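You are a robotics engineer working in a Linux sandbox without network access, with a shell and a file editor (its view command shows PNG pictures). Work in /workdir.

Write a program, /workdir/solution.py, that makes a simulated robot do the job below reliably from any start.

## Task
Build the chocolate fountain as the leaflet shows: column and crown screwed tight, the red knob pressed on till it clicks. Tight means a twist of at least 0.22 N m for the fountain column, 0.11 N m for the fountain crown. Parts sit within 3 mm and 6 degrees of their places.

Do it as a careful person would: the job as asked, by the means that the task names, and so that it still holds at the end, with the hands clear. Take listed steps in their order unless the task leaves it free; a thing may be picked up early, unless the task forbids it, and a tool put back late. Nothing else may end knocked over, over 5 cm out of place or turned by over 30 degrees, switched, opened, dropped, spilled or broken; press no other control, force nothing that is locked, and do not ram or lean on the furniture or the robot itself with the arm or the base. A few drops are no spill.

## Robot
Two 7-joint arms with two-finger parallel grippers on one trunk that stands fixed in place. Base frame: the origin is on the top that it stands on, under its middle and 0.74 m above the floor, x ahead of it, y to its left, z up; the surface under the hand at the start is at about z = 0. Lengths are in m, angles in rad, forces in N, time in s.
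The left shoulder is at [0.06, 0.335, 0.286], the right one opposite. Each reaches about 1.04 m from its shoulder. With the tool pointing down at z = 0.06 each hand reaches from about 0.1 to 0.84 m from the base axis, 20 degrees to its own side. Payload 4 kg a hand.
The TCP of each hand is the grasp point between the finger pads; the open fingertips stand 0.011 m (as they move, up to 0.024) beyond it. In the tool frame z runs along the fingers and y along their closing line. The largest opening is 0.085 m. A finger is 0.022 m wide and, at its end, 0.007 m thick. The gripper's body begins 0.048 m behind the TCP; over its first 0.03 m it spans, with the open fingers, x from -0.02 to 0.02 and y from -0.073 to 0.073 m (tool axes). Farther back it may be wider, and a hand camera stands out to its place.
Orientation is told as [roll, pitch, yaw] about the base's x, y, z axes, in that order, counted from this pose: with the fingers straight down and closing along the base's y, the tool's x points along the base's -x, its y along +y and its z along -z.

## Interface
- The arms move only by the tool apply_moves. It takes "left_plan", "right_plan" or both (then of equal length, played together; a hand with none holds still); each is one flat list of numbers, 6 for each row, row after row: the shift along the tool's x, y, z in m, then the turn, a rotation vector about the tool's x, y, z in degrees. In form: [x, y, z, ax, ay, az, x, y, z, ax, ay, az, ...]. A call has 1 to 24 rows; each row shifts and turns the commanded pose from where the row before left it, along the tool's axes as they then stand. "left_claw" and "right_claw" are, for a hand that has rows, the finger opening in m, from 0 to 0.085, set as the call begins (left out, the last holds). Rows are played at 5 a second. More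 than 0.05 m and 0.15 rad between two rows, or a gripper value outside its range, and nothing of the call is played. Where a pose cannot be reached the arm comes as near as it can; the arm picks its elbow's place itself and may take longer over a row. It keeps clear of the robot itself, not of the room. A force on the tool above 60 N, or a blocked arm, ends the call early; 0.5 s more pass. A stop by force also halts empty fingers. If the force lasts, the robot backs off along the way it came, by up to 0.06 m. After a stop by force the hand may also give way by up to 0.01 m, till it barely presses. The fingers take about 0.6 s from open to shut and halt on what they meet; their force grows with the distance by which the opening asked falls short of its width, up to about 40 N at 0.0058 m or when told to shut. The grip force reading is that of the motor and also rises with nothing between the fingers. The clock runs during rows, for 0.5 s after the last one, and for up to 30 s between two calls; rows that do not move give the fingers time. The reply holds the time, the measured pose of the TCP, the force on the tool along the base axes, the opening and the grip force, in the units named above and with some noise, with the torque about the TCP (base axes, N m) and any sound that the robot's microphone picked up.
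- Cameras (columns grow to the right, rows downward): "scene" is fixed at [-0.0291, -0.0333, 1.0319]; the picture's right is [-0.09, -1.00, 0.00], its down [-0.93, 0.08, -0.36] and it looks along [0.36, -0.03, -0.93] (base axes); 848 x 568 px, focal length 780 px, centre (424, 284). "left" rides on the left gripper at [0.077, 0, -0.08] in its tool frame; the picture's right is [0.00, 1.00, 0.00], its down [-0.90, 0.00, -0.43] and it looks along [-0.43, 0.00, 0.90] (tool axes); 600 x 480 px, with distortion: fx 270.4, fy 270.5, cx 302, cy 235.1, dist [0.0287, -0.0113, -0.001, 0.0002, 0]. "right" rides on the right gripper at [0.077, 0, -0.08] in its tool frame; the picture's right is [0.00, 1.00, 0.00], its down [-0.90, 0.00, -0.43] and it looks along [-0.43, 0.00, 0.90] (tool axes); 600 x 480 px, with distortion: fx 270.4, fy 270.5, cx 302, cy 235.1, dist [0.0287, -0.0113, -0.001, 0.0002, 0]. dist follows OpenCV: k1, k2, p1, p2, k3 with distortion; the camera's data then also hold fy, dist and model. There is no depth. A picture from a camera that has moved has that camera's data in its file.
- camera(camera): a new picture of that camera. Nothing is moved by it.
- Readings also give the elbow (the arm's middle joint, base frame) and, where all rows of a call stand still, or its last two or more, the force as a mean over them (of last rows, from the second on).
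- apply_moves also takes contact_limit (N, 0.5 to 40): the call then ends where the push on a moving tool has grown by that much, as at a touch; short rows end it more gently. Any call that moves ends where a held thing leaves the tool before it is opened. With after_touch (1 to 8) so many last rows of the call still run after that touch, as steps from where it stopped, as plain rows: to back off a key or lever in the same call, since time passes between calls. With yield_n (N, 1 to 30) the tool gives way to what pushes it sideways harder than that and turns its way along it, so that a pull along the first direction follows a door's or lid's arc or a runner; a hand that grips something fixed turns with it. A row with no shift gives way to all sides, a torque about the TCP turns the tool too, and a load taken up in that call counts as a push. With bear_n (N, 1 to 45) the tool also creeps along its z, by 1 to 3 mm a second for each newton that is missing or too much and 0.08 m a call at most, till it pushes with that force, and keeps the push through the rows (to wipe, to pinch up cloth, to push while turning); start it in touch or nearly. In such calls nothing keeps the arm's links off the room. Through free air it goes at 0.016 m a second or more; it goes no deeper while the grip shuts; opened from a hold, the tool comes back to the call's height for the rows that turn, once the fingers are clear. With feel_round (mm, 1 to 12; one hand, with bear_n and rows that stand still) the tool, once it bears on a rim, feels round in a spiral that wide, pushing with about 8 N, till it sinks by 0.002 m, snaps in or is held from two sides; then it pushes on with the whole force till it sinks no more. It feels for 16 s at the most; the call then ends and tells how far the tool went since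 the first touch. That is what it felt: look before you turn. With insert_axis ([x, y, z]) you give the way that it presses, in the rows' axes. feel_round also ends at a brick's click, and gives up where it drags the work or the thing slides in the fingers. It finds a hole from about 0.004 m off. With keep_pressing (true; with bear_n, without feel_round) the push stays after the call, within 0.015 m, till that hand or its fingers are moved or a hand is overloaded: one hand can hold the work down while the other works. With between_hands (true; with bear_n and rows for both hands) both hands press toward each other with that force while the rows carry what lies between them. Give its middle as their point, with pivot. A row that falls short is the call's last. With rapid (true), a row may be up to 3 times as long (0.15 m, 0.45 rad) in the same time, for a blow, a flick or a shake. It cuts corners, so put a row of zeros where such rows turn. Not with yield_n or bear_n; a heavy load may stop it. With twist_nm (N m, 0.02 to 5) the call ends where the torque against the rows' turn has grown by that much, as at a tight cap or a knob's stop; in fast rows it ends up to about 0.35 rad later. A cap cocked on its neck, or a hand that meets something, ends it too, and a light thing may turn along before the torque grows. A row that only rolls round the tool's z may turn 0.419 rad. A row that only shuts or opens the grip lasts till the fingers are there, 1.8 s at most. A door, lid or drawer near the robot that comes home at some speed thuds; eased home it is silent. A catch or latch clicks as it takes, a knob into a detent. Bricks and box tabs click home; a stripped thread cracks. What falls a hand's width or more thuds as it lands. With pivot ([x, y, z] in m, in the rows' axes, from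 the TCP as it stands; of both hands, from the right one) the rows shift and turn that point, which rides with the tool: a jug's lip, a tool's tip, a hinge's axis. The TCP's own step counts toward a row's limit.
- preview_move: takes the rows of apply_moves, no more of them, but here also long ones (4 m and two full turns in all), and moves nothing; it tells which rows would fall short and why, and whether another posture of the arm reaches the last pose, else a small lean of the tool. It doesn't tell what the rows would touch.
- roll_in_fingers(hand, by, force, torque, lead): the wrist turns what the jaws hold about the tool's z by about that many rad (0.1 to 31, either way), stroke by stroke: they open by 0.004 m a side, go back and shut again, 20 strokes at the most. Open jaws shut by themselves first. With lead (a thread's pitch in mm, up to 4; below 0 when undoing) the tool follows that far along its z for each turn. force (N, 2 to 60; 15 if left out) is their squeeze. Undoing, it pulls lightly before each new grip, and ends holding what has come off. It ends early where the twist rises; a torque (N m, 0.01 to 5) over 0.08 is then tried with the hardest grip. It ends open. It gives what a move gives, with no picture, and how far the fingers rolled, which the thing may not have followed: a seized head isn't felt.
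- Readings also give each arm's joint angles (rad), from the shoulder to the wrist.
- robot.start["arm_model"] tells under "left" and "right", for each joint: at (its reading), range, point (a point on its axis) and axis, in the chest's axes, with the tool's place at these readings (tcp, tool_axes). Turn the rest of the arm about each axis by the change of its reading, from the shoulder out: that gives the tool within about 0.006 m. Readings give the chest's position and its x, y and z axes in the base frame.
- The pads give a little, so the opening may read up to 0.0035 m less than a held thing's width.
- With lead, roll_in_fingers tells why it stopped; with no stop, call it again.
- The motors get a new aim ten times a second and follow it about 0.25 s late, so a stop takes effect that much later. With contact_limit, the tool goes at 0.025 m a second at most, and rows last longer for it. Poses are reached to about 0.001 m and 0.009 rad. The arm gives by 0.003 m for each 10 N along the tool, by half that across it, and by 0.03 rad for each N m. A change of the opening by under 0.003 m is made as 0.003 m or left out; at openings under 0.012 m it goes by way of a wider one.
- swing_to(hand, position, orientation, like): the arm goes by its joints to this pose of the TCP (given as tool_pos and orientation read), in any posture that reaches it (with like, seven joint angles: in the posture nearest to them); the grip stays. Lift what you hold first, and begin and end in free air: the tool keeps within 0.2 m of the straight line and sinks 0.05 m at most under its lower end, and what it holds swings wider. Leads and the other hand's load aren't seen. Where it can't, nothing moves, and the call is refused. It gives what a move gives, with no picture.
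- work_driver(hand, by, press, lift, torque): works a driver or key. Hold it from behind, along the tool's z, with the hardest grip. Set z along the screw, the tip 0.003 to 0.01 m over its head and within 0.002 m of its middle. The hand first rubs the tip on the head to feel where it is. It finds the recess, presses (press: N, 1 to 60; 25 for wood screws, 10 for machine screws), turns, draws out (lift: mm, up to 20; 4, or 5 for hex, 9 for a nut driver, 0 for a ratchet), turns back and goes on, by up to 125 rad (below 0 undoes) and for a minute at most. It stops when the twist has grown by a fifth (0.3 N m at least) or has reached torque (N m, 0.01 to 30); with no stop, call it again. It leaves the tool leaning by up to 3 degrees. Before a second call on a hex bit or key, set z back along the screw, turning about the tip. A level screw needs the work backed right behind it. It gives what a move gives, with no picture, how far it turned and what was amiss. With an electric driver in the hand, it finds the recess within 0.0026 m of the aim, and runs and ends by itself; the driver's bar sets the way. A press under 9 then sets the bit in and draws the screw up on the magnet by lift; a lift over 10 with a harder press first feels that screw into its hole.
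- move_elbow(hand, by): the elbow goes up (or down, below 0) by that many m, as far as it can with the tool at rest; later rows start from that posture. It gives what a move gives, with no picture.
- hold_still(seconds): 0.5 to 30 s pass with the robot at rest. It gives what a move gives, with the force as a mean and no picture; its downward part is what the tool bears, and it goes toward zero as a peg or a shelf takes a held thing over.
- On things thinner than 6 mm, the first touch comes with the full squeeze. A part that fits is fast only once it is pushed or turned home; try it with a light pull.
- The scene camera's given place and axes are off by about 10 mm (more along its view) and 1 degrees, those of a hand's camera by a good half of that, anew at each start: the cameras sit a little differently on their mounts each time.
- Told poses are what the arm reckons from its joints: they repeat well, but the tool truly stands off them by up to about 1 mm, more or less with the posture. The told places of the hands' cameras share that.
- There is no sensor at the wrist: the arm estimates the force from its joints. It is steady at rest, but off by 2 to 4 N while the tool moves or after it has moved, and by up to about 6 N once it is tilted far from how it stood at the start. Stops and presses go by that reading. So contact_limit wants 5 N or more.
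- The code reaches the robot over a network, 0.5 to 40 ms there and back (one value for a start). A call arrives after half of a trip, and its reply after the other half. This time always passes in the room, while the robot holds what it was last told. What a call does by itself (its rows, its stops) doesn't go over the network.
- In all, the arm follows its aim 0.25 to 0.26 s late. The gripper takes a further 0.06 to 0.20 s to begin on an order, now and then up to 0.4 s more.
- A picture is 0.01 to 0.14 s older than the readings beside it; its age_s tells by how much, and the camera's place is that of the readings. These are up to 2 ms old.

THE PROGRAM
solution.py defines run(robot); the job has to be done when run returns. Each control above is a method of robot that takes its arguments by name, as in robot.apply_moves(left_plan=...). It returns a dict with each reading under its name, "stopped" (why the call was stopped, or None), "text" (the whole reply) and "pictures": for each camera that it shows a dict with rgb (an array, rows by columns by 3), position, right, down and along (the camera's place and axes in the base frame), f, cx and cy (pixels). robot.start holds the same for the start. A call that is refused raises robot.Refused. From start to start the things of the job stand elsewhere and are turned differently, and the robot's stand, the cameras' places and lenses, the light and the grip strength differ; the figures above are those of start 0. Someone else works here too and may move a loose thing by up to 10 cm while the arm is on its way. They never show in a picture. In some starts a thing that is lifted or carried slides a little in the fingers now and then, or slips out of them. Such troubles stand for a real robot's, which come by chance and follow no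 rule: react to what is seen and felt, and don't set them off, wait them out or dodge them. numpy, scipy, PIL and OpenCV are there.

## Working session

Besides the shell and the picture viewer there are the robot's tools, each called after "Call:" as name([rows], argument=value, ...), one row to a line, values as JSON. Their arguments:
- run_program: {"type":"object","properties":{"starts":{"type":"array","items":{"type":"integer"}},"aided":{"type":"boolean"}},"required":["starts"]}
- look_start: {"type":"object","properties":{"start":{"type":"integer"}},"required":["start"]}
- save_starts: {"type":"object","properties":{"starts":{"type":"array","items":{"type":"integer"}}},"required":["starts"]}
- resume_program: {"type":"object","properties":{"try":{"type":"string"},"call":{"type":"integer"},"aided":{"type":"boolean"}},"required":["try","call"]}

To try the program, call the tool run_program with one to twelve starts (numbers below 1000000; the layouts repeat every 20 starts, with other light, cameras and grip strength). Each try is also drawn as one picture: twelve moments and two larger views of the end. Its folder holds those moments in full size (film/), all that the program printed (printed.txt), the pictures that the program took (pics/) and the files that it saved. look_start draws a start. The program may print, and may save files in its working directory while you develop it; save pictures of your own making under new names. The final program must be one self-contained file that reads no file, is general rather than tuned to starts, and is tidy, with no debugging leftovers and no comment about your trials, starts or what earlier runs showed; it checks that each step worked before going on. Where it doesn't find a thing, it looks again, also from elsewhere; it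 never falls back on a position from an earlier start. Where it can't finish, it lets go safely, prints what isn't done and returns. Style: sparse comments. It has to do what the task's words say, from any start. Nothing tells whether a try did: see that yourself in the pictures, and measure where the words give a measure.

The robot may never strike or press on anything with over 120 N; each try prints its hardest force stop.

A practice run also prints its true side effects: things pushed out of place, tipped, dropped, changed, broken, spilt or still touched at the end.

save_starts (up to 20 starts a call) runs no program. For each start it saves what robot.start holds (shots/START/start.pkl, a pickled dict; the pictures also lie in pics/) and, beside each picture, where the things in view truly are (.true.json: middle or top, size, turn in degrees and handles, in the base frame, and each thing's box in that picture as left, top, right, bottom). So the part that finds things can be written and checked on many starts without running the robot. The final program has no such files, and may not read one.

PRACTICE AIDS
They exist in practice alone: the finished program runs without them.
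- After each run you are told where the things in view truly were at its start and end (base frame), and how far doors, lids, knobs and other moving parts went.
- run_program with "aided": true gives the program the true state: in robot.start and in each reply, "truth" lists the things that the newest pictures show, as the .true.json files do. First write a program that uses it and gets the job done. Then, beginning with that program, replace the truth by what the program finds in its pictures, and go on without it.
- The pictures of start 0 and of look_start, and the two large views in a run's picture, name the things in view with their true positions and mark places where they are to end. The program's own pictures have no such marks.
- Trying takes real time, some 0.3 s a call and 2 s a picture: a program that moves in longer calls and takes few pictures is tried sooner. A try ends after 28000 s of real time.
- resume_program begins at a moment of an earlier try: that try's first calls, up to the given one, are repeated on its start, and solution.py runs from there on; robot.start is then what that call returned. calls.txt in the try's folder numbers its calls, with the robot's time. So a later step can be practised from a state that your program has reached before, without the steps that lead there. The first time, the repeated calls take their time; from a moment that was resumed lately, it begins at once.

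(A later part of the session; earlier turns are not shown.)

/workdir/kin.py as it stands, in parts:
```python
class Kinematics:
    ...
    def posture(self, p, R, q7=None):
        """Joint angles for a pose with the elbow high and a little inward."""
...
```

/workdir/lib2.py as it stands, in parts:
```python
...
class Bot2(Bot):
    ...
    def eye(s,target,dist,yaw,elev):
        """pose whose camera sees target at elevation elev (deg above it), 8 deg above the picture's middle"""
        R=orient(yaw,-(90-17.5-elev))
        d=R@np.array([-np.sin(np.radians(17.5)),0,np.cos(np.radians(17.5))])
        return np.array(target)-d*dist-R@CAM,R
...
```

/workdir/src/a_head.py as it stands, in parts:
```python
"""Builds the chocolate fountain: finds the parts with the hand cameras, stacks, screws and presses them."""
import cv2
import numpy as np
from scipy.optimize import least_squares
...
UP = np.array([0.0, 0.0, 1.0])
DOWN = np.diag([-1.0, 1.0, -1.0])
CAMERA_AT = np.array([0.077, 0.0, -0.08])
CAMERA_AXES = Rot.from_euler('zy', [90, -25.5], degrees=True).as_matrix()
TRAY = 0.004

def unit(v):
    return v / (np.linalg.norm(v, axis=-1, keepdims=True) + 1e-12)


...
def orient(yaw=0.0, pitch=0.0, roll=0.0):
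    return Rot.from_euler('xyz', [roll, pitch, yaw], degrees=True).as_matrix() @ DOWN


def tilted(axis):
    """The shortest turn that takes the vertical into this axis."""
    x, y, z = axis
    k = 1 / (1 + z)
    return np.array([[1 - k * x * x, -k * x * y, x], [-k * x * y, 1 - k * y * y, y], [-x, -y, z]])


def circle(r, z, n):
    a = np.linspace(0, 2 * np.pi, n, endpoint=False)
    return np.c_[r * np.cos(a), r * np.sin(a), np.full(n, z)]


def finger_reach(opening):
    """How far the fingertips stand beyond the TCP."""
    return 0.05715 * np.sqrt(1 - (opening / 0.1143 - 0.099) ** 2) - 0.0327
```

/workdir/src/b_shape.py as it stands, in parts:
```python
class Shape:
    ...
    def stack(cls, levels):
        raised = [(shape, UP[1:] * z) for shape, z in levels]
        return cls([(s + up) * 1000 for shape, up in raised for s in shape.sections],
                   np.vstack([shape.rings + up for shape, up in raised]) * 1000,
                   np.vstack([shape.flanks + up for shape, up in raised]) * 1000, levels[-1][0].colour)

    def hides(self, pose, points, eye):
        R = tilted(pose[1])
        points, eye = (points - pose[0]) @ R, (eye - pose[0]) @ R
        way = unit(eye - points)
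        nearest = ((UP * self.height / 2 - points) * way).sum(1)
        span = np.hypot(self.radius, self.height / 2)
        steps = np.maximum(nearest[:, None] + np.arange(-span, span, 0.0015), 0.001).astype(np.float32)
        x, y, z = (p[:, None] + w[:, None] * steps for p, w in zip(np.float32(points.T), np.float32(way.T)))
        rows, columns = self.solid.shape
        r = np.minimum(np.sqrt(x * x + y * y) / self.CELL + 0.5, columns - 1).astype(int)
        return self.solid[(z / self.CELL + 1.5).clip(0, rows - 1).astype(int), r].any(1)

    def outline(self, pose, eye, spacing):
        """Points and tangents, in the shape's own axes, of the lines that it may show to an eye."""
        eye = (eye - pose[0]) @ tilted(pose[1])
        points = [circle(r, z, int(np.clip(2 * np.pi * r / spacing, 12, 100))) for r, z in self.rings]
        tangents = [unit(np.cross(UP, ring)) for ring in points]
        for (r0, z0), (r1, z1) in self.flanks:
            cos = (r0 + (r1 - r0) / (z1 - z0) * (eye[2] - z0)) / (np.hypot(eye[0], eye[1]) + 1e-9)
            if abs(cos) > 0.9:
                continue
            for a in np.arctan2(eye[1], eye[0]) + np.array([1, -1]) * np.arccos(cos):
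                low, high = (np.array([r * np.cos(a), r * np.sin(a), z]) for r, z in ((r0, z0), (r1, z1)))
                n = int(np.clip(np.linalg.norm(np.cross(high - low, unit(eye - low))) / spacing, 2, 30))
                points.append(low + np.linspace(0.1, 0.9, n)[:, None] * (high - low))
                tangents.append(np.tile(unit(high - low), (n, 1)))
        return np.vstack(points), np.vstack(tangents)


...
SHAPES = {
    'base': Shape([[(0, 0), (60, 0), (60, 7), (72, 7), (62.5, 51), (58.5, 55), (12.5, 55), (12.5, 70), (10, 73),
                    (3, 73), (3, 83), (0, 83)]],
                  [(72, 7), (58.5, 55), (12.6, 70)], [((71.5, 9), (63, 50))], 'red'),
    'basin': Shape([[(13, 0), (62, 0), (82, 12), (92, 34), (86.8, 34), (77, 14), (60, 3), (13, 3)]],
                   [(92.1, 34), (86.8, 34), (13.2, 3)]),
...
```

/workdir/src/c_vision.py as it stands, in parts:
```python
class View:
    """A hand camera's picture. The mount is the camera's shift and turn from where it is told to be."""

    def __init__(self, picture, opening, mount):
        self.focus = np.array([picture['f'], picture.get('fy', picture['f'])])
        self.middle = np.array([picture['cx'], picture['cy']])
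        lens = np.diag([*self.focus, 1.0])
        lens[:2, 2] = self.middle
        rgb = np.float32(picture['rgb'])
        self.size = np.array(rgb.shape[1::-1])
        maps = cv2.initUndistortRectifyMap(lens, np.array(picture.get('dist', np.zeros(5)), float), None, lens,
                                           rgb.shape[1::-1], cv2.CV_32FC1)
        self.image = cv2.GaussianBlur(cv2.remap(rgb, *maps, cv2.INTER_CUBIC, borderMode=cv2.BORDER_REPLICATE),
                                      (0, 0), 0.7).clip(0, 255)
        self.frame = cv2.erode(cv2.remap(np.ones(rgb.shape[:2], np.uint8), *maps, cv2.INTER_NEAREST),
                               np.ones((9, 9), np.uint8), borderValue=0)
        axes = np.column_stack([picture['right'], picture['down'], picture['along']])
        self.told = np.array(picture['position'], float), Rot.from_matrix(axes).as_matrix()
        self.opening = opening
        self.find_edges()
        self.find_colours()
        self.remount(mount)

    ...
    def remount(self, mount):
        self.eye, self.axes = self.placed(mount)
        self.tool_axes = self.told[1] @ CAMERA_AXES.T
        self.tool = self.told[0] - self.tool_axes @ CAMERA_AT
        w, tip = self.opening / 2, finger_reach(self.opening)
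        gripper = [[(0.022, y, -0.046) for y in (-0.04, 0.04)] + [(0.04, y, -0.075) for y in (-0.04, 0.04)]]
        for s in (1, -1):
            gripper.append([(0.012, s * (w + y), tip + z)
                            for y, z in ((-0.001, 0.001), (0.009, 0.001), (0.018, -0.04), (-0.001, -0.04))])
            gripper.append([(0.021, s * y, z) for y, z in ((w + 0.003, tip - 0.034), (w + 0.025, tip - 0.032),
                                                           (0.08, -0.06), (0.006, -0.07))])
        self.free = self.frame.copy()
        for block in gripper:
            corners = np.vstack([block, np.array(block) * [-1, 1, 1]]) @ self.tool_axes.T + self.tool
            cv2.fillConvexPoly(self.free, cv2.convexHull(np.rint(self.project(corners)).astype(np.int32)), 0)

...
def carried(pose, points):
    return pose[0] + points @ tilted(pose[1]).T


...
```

View /workdir/v/a.png

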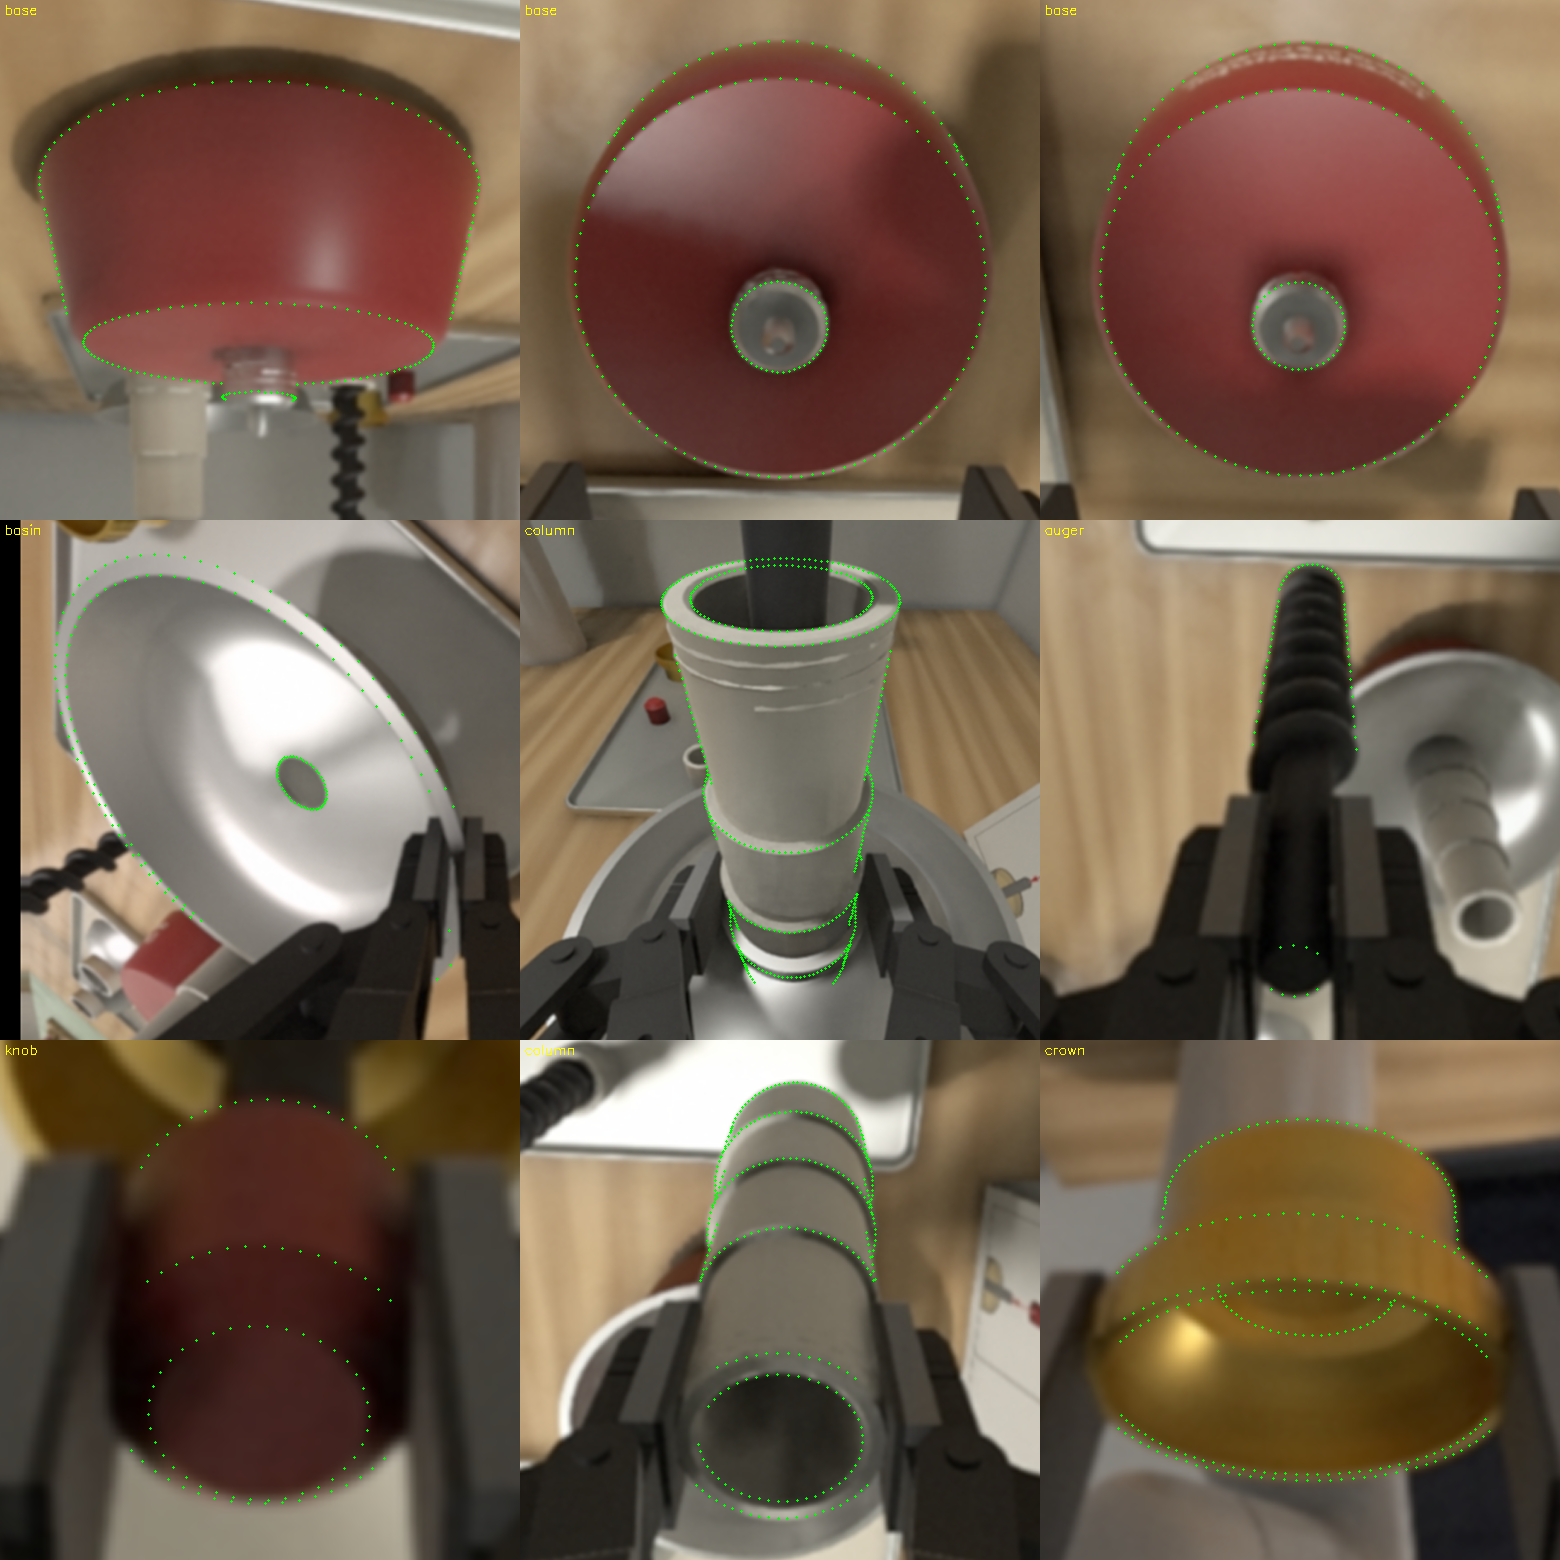

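```bash
cd /workdir; python3 - <<'E'
import re
s=open('src/c_vision.py').read()
s=s.replace("def __init__(self, picture, opening, mount):","def __init__(self, picture, tool, opening, mount):")
s=s.replace("        self.opening = opening\n","        self.tool, self.opening = tool, opening\n")
s=s.replace("""        self.tool_axes = self.told[1] @ CAMERA_AXES.T
        self.tool = self.told[0] - self.tool_axes @ CAMERA_AT
""","")
s=s.replace("@ self.tool_axes.T + self.tool\n","@ self.tool[1].T + self.tool[0]\n")
open('src/c_vision.py','w').write(s)
s=open('src/a_head.py').read()
s=s.replace("CAMERA_AXES = Rot.from_euler('zy', [90, -25.5], degrees=True).as_matrix()\n","")
s=s.replace('import cv2\n','from collections import namedtuple\n\nimport cv2\n')
s=s.replace("def tilted(axis):","""def spin(degrees):
    return Rot.from_euler('z', degrees, degrees=True).as_matrix()


def tilted(axis):""")
s=s.replace("def circle(r, z, n):","""def flat(v):
    return v * [1, 1, 0]


def circle(r, z, n):""")
open('src/a_head.py','w').write(s)
s=open('src/b_shape.py').read()
old=s[s.index("        span = np.hypot"):s.index("    def outline")]
new='''        span = np.hypot(self.radius, self.height / 2)
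        near = np.linalg.norm(points + way * nearest[:, None] - UP * self.height / 2, axis=1) < span
        steps = np.maximum(nearest[near, None] + np.arange(-span, span, 0.0015), 0.001).astype(np.float32)
        x, y, z = (p[:, None] + w[:, None] * steps for p, w in zip(np.float32(points[near].T), np.float32(way[near].T)))
        rows, columns = self.solid.shape
        r = np.minimum(np.sqrt(x * x + y * y) / self.CELL + 0.5, columns - 1).astype(int)
        near[near] = self.solid[(z / self.CELL + 1.5).clip(0, rows - 1).astype(int), r].any(1)
        return near

'''
s=s.replace(old,new)
s=s.replace("np.vstack([shape.flanks + up for shape, up in raised]) * 1000, levels[-1][0].colour)","np.vstack([shape.flanks + up for shape, up in raised]) * 1000, 'pale')")
s=s.replace("[(72, 7), (58.5, 55), (12.6, 70)]","[(72.3, 6.5), (58.3, 54.5), (12.6, 70)]")
s+='''
# Width and opening of the grip, height of the fingertips on the part, leans of the hand, the height at which the
# part comes to rest on the fountain, and the heights on the way down at which it is lined up by sight.
Part = namedtuple('Part', 'width opening tips leans rest sights')
LEANS = (0, 20, -20, 35, -35)
PARTS = {
    'basin': Part(0.005, 0.026, 0.016, (21.3, -21.3), 0.055, (0.092,)),
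    'column': Part(0.034, 0.06, 0.122, LEANS, 0.064, (0.092,)),
    'auger': Part(0.012, 0.04, 0.147, LEANS, 0.073, (0.215,)),
    'large tier': Part(0.053, 0.085, 0.0215, (65,), 0.080, (0.192, 0.118)),
    'middle tier': Part(0.048, 0.08, 0.0215, (65,), 0.115, (0.192, 0.153)),
    'small tier': Part(0.043, 0.075, 0.0215, (65,), 0.150, (0.192,)),
    'crown': Part(0.0556, 0.085, 0.014, LEANS, 0.204, (0.215,)),
    'knob': Part(0.0216, 0.05, 0.008, LEANS, 0.2445, (0.260,)),
}
TORQUES = {'column': 0.3, 'crown': 0.2}
THREAD_PITCH, THREAD_LENGTH = 0.003, 0.006


def grasp(name, lean):
    """The tool's pose in the part's own axes, and how far it backs off to clear the part's top."""
    part, angle = PARTS[name], np.radians(lean)
    if name == 'basin':
        R = orient(roll=lean)
        tip = np.array([0.0, 0.0893 * np.sign(lean), SHAPES[name].height]) + 0.018 * R[:, 2]
    else:
        R = orient(pitch=lean)
        tip = UP * (part.tips + 0.011 * (np.cos(angle) + abs(np.sin(angle)))) + 0.011 * R[:, 2]
    return tip - finger_reach(part.width) * R[:, 2], R, (SHAPES[name].height + 0.016 - part.tips) / np.cos(angle)
'''
open('src/b_shape.py','w').write(s)
E
cat > src/d_arm.py <<'E'
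class Trouble(Exception):
    pass


class Chain:
    """The joints of one arm."""

    def __init__(self, start, side):
        model = start['arm_model'][side]
        chest, axes = np.array(start['chest position']), np.array(start['chest axes'])
        self.at, self.limits = np.array(model['at']), np.array(model['range'])
        self.points, self.axes = model['point'] @ axes + chest, unit(model['axis'] @ axes)
        self.tool = model['tcp'] @ axes + chest, Rot.from_matrix((model['tool_axes'] @ axes).T).as_matrix()
        joints, tcp, R = self.forward(np.vstack([np.zeros(7), np.eye(7)]))
        self.stretched = R[0]
        self.signs = np.sign(Rot.from_matrix(R[1:] @ R[0].T).as_rotvec().sum(1))
        self.shoulder = np.r_[joints[0, 0, :2], joints[0, 1, 2]]
        self.upper, self.fore, self.hand = np.diff([*joints[0, 1::2, 2], tcp[0, 2]])

    def forward(self, q):
        R, shift, joints = np.tile(np.eye(3), (len(q), 1, 1)), 0, []
        for point, axis, angle in zip(self.points, self.axes, (q - self.at).T):
            joints.append(R @ point + shift)
            R = R @ Rot.from_rotvec(angle[:, None] * axis).as_matrix()
            shift = joints[-1] - R @ point
        return np.stack(joints, 1), R @ self.tool[0] + shift, R @ self.tool[1]

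    def postures(self, points, R, flip):
        """Joint angles with the elbow at its highest; flip chooses between the wrist's two ways."""
        x, y, z = (points - self.hand * R[:, 2] - self.shoulder).T
        cos = (x * x + y * y + z * z - self.upper ** 2 - self.fore ** 2) / (2 * self.upper * self.fore)
        bend, bearing = np.arccos(cos.clip(-1, 1)), np.arctan2(y, x)
        lean = np.arctan2(np.hypot(x, y), z) - np.angle(self.upper + self.fore * np.exp(1j * bend))
        M = Rot.from_euler('ZY', np.c_[bearing, lean + bend]).inv().as_matrix() @ R @ self.stretched.T
        wrist = (np.arctan2(flip * M[:, 1, 2], flip * M[:, 0, 2]), flip * np.arccos(M[:, 2, 2].clip(-1, 1)),
                 np.arctan2(flip * M[:, 2, 1], -flip * M[:, 2, 0]))
        return np.column_stack([bearing, lean, 0 * lean, bend, *wrist]) * self.signs

    def ease(self, q):
        """How far a run of postures keeps from joint limits, singular postures and jumps."""
        return min((q - self.limits[:, 0]).min(), (self.limits[:, 1] - q).min(), q[:, 3].min() - 0.3,
                   np.abs(q[:, 5]).min() - 0.2, 1 - np.abs(np.diff(q, axis=0)).max(initial=0))

    def body(self, q, opening, load=()):
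        """Balls that cover the arm, the hand and the points of its load, for each posture."""
        joints, tcp, R = self.forward(q)
        w, tip = opening / 2, finger_reach(opening)
        hand = np.array([(0, 0, z, 0.047) for z in (-0.31, -0.25, -0.2, -0.15, -0.11)] + [(0.05, 0, -0.13, 0.035)]
                        + [ball for s in (1, -1) for ball in (
                            (0.072, s * 0.03, -0.105, 0.03), (0, s * (0.032 + w / 2), -0.06, 0.022),
                            (0, s * (w + 0.012), tip - 0.04, 0.018), (0, s * (w + 0.003), tip - 0.01, 0.013))]
                        + [(*point, 0.003) for point in load])
        links = np.concatenate([np.linspace(joints[:, i], joints[:, i + 2], 5, axis=1)[:, 1:] for i in (1, 3)], 1)
        return (np.concatenate([links, tcp[:, None] + hand[:, :3] @ R.transpose(0, 2, 1)], 1),
                np.r_[np.full(8, 0.052), hand[:, 3]])


class Arm:
    """One arm's moves and readings. What it holds is (name, foot, axis) in the tool's axes."""

    def __init__(self, robot, side, readings):
        self.robot, self.side, self.readings = robot, side, readings
        self.chain = Chain(robot.start, side)
        self.mount = np.zeros(6)
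        self.held = None
        self.parked = False

    def read(self, what):
        return np.array(self.readings[f'{self.side}_{what}'], float)

    @property
    def pose(self):
        return self.read('tool_pos'), Rot.from_euler('xyz', self.read('orientation')).as_matrix() @ DOWN

    @property
    def joints(self):
        return self.read('joint angles')

    @property
    def opening(self):
        return float(self.read('grip_width').clip(0, 0.085))

    @property
    def held_pose(self):
        p, R = self.pose
        return p + R @ self.held[1], R @ self.held[2]

    @property
    def load(self):
        if not self.held:
            return np.zeros((0, 3))
        shape = SHAPES[self.held[0]]
        return carried(self.held[1:], np.vstack([circle(shape.radius, z, 10) for z in (0, shape.height)]))

    def hold(self, name, pose):
        p, R = self.pose
        self.held = name, (pose[0] - p) @ R, pose[1] @ R

    def call(self, control, **arguments):
        try:
            reply = getattr(self.robot, control)(**arguments)
        except self.robot.Refused as refusal:
            raise Trouble(f'a move was refused: {refusal}') from None
        self.readings.update(reply)
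        if self.held and ('left the tool' in (reply['stopped'] or '') or self.opening < PARTS[self.held[0]].width / 2):
            name, self.held = self.held[0], None
            raise Trouble(f'the {name} slipped from the fingers')
        return reply

    def play(self, rows, claw=None, **options):
        if claw is not None:
            options[f'{self.side}_claw'] = claw
        return self.call('apply_moves', **{f'{self.side}_plan': np.ravel(rows).tolist()}, **options)

    def line(self, p, R=None, step=0.035, **options):
        here, axes = self.pose
        turn = np.zeros(3) if R is None else Rot.from_matrix(axes.T @ R).as_rotvec()
        n = int(np.clip(np.ceil(max(np.linalg.norm(p - here) / step, np.linalg.norm(turn) / 0.12)), 1, 24))
        shifts = Rot.from_rotvec(-np.arange(n)[:, None] / n * turn).apply((p - here) @ axes / n)
        return self.play(np.c_[shifts, np.tile(np.degrees(turn) / n, (n, 1))], **options)['stopped']

    def go(self, p, R=None, **options):
        stopped = self.line(p, R, **options)
        if stopped or np.linalg.norm(self.pose[0] - p) > 0.02:
            raise Trouble(f'the {self.side} hand did not get through: {stopped or "out of reach"}')

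    def settle(self, p, R):
        for _ in range(4):
            here, axes = self.pose
            if np.linalg.norm(here - p) < 0.0005 and Rot.from_matrix(axes.T @ R).magnitude() < 0.006:
                break
            self.go(p, R)

    def grip(self, opening):
        self.play(np.zeros((4, 6)), opening)

    def swing(self, goal):
        start = self.joints
        pieces = int(np.ceil((np.abs(goal - start) / [1, 1, 1, 1, 1, 1, 2.6]).max() + 1e-6))
        stages = np.linspace(start, goal, pieces + 1)[1:]
        for q, p, R in zip(stages, *self.chain.forward(stages)[1:]):
            reply = self.call('swing_to', hand=self.side, position=p.tolist(), like=q.tolist(),
                              orientation=Rot.from_matrix(R @ DOWN).as_euler('xyz').tolist())
            if reply['stopped']:
                raise Trouble(f'the {self.side} arm did not get through: {reply["stopped"]}')

    def look(self):
        self.call('hold_still', seconds=0.5)
        picture = self.robot.camera(camera=self.side)['pictures'][self.side]
        return View(picture, self.pose, self.opening, self.mount)
E
python3 - <<'E'
import pickle,numpy as np
exec(''.join(open(f'/workdir/src/{f}.py').read()+'\n\n' for f in ('a_head','b_shape','c_vision','d_arm')))
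np.set_printoptions(precision=4,suppress=True,linewidth=200)
st=pickle.load(open('/workdir/shots/11/start.pkl','rb'))
for h in ('left','right'):
    C=Chain(st,h); print(C.signs,C.shoulder,C.upper,C.fore,C.hand)
    for flip in (1,-1):
        R=orient(-80,40); q=C.postures(np.array([[0.4,0.05,0.2],[0.4,0.05,0.3]]),R,flip); j,p,RR=C.forward(q); print(q,p,np.abs(RR-R).max(),C.ease(q))
for n,l in (('basin',21.3),('basin',-21.3),('large tier',65),('column',0),('knob',0),('crown',-20),('auger',0)):
    p,R,b=grasp(n,l); print(n,l,p,'x',R[:,0],'z',R[:,2],b)
E
```

```text
[-1.  1.  1.  1.  1.  1.  1.] [0.06   0.3301 0.2859] 0.4208425378411152 0.3143518873266091 0.30949998283763325
[[ 0.9041  0.8544  0.      1.1259  0.3162  1.7872 -2.6822]
 [ 0.9041  0.7774  0.      0.9491  0.3452  2.0274 -2.5951]] [[0.399  0.0493 0.1999]
 [0.399  0.0493 0.2999]] 0.0006258729789078155 0.014634356238579116
[[ 0.9041  0.8544  0.      1.1259 -2.8254 -1.7872  0.4594]
 [ 0.9041  0.7774  0.      0.9491 -2.7964 -2.0274  0.5465]] [[0.3995 0.0497 0.2001]
 [0.3995 0.0497 0.3001]] 0.000559564441505539 0.014634356238579116
[ 1.  1. -1.  1. -1.  1. -1.] [ 0.0602 -0.3299  0.2859] 0.42077661814627687 0.31438033002991816 0.3095002995981453
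[[ 0.4568  0.4804 -0.      1.8743 -0.9776  0.8398  1.9897]
 [ 0.4568  0.3359 -0.      1.7181 -0.8036  1.0305  1.6993]] [[0.3995 0.0513 0.2003]
 [0.3993 0.0513 0.3003]] 0.0007002377450517627 0.6398185232881897
[[ 0.4568  0.4804 -0.      1.8743  2.164  -0.8398 -1.1519]
 [ 0.4568  0.3359 -0.      1.7181  2.338  -1.0305 -1.4423]] [[0.3993 0.0507 0.1998]
 [0.3994 0.0507 0.2998]] 0.0008352478357821769 0.6398185232881897
basin 21.3 [0.     0.087  0.0399] x [-1.  0.  0.] z [ 0.      0.3633 -0.9317] 0.03649277678411766
basin -21.3 [ 0.     -0.087   0.0399] x [-1.  0.  0.] z [ 0.     -0.3633 -0.9317] 0.03649277678411766
large tier 65 [0.0086 0.     0.0401] x [-0.4226  0.      0.9063] z [-0.9063  0.     -0.4226] 0.06270434195354121
column 0 [0.     0.     0.1453] x [-1.  0.  0.] z [ 0.  0. -1.] 0.04299999999999998
knob 0 [0.     0.     0.0322] x [-1.  0.  0.] z [ 0.  0. -1.] 0.031
crown -20 [-0.0031  0.      0.0365] x [-0.9397  0.     -0.342 ] z [ 0.342   0.     -0.9397] 0.03298951094675327
auger 0 [0.     0.     0.1714] x [-1.  0.  0.] z [ 0.  0. -1.] 0.049000000000000016
```

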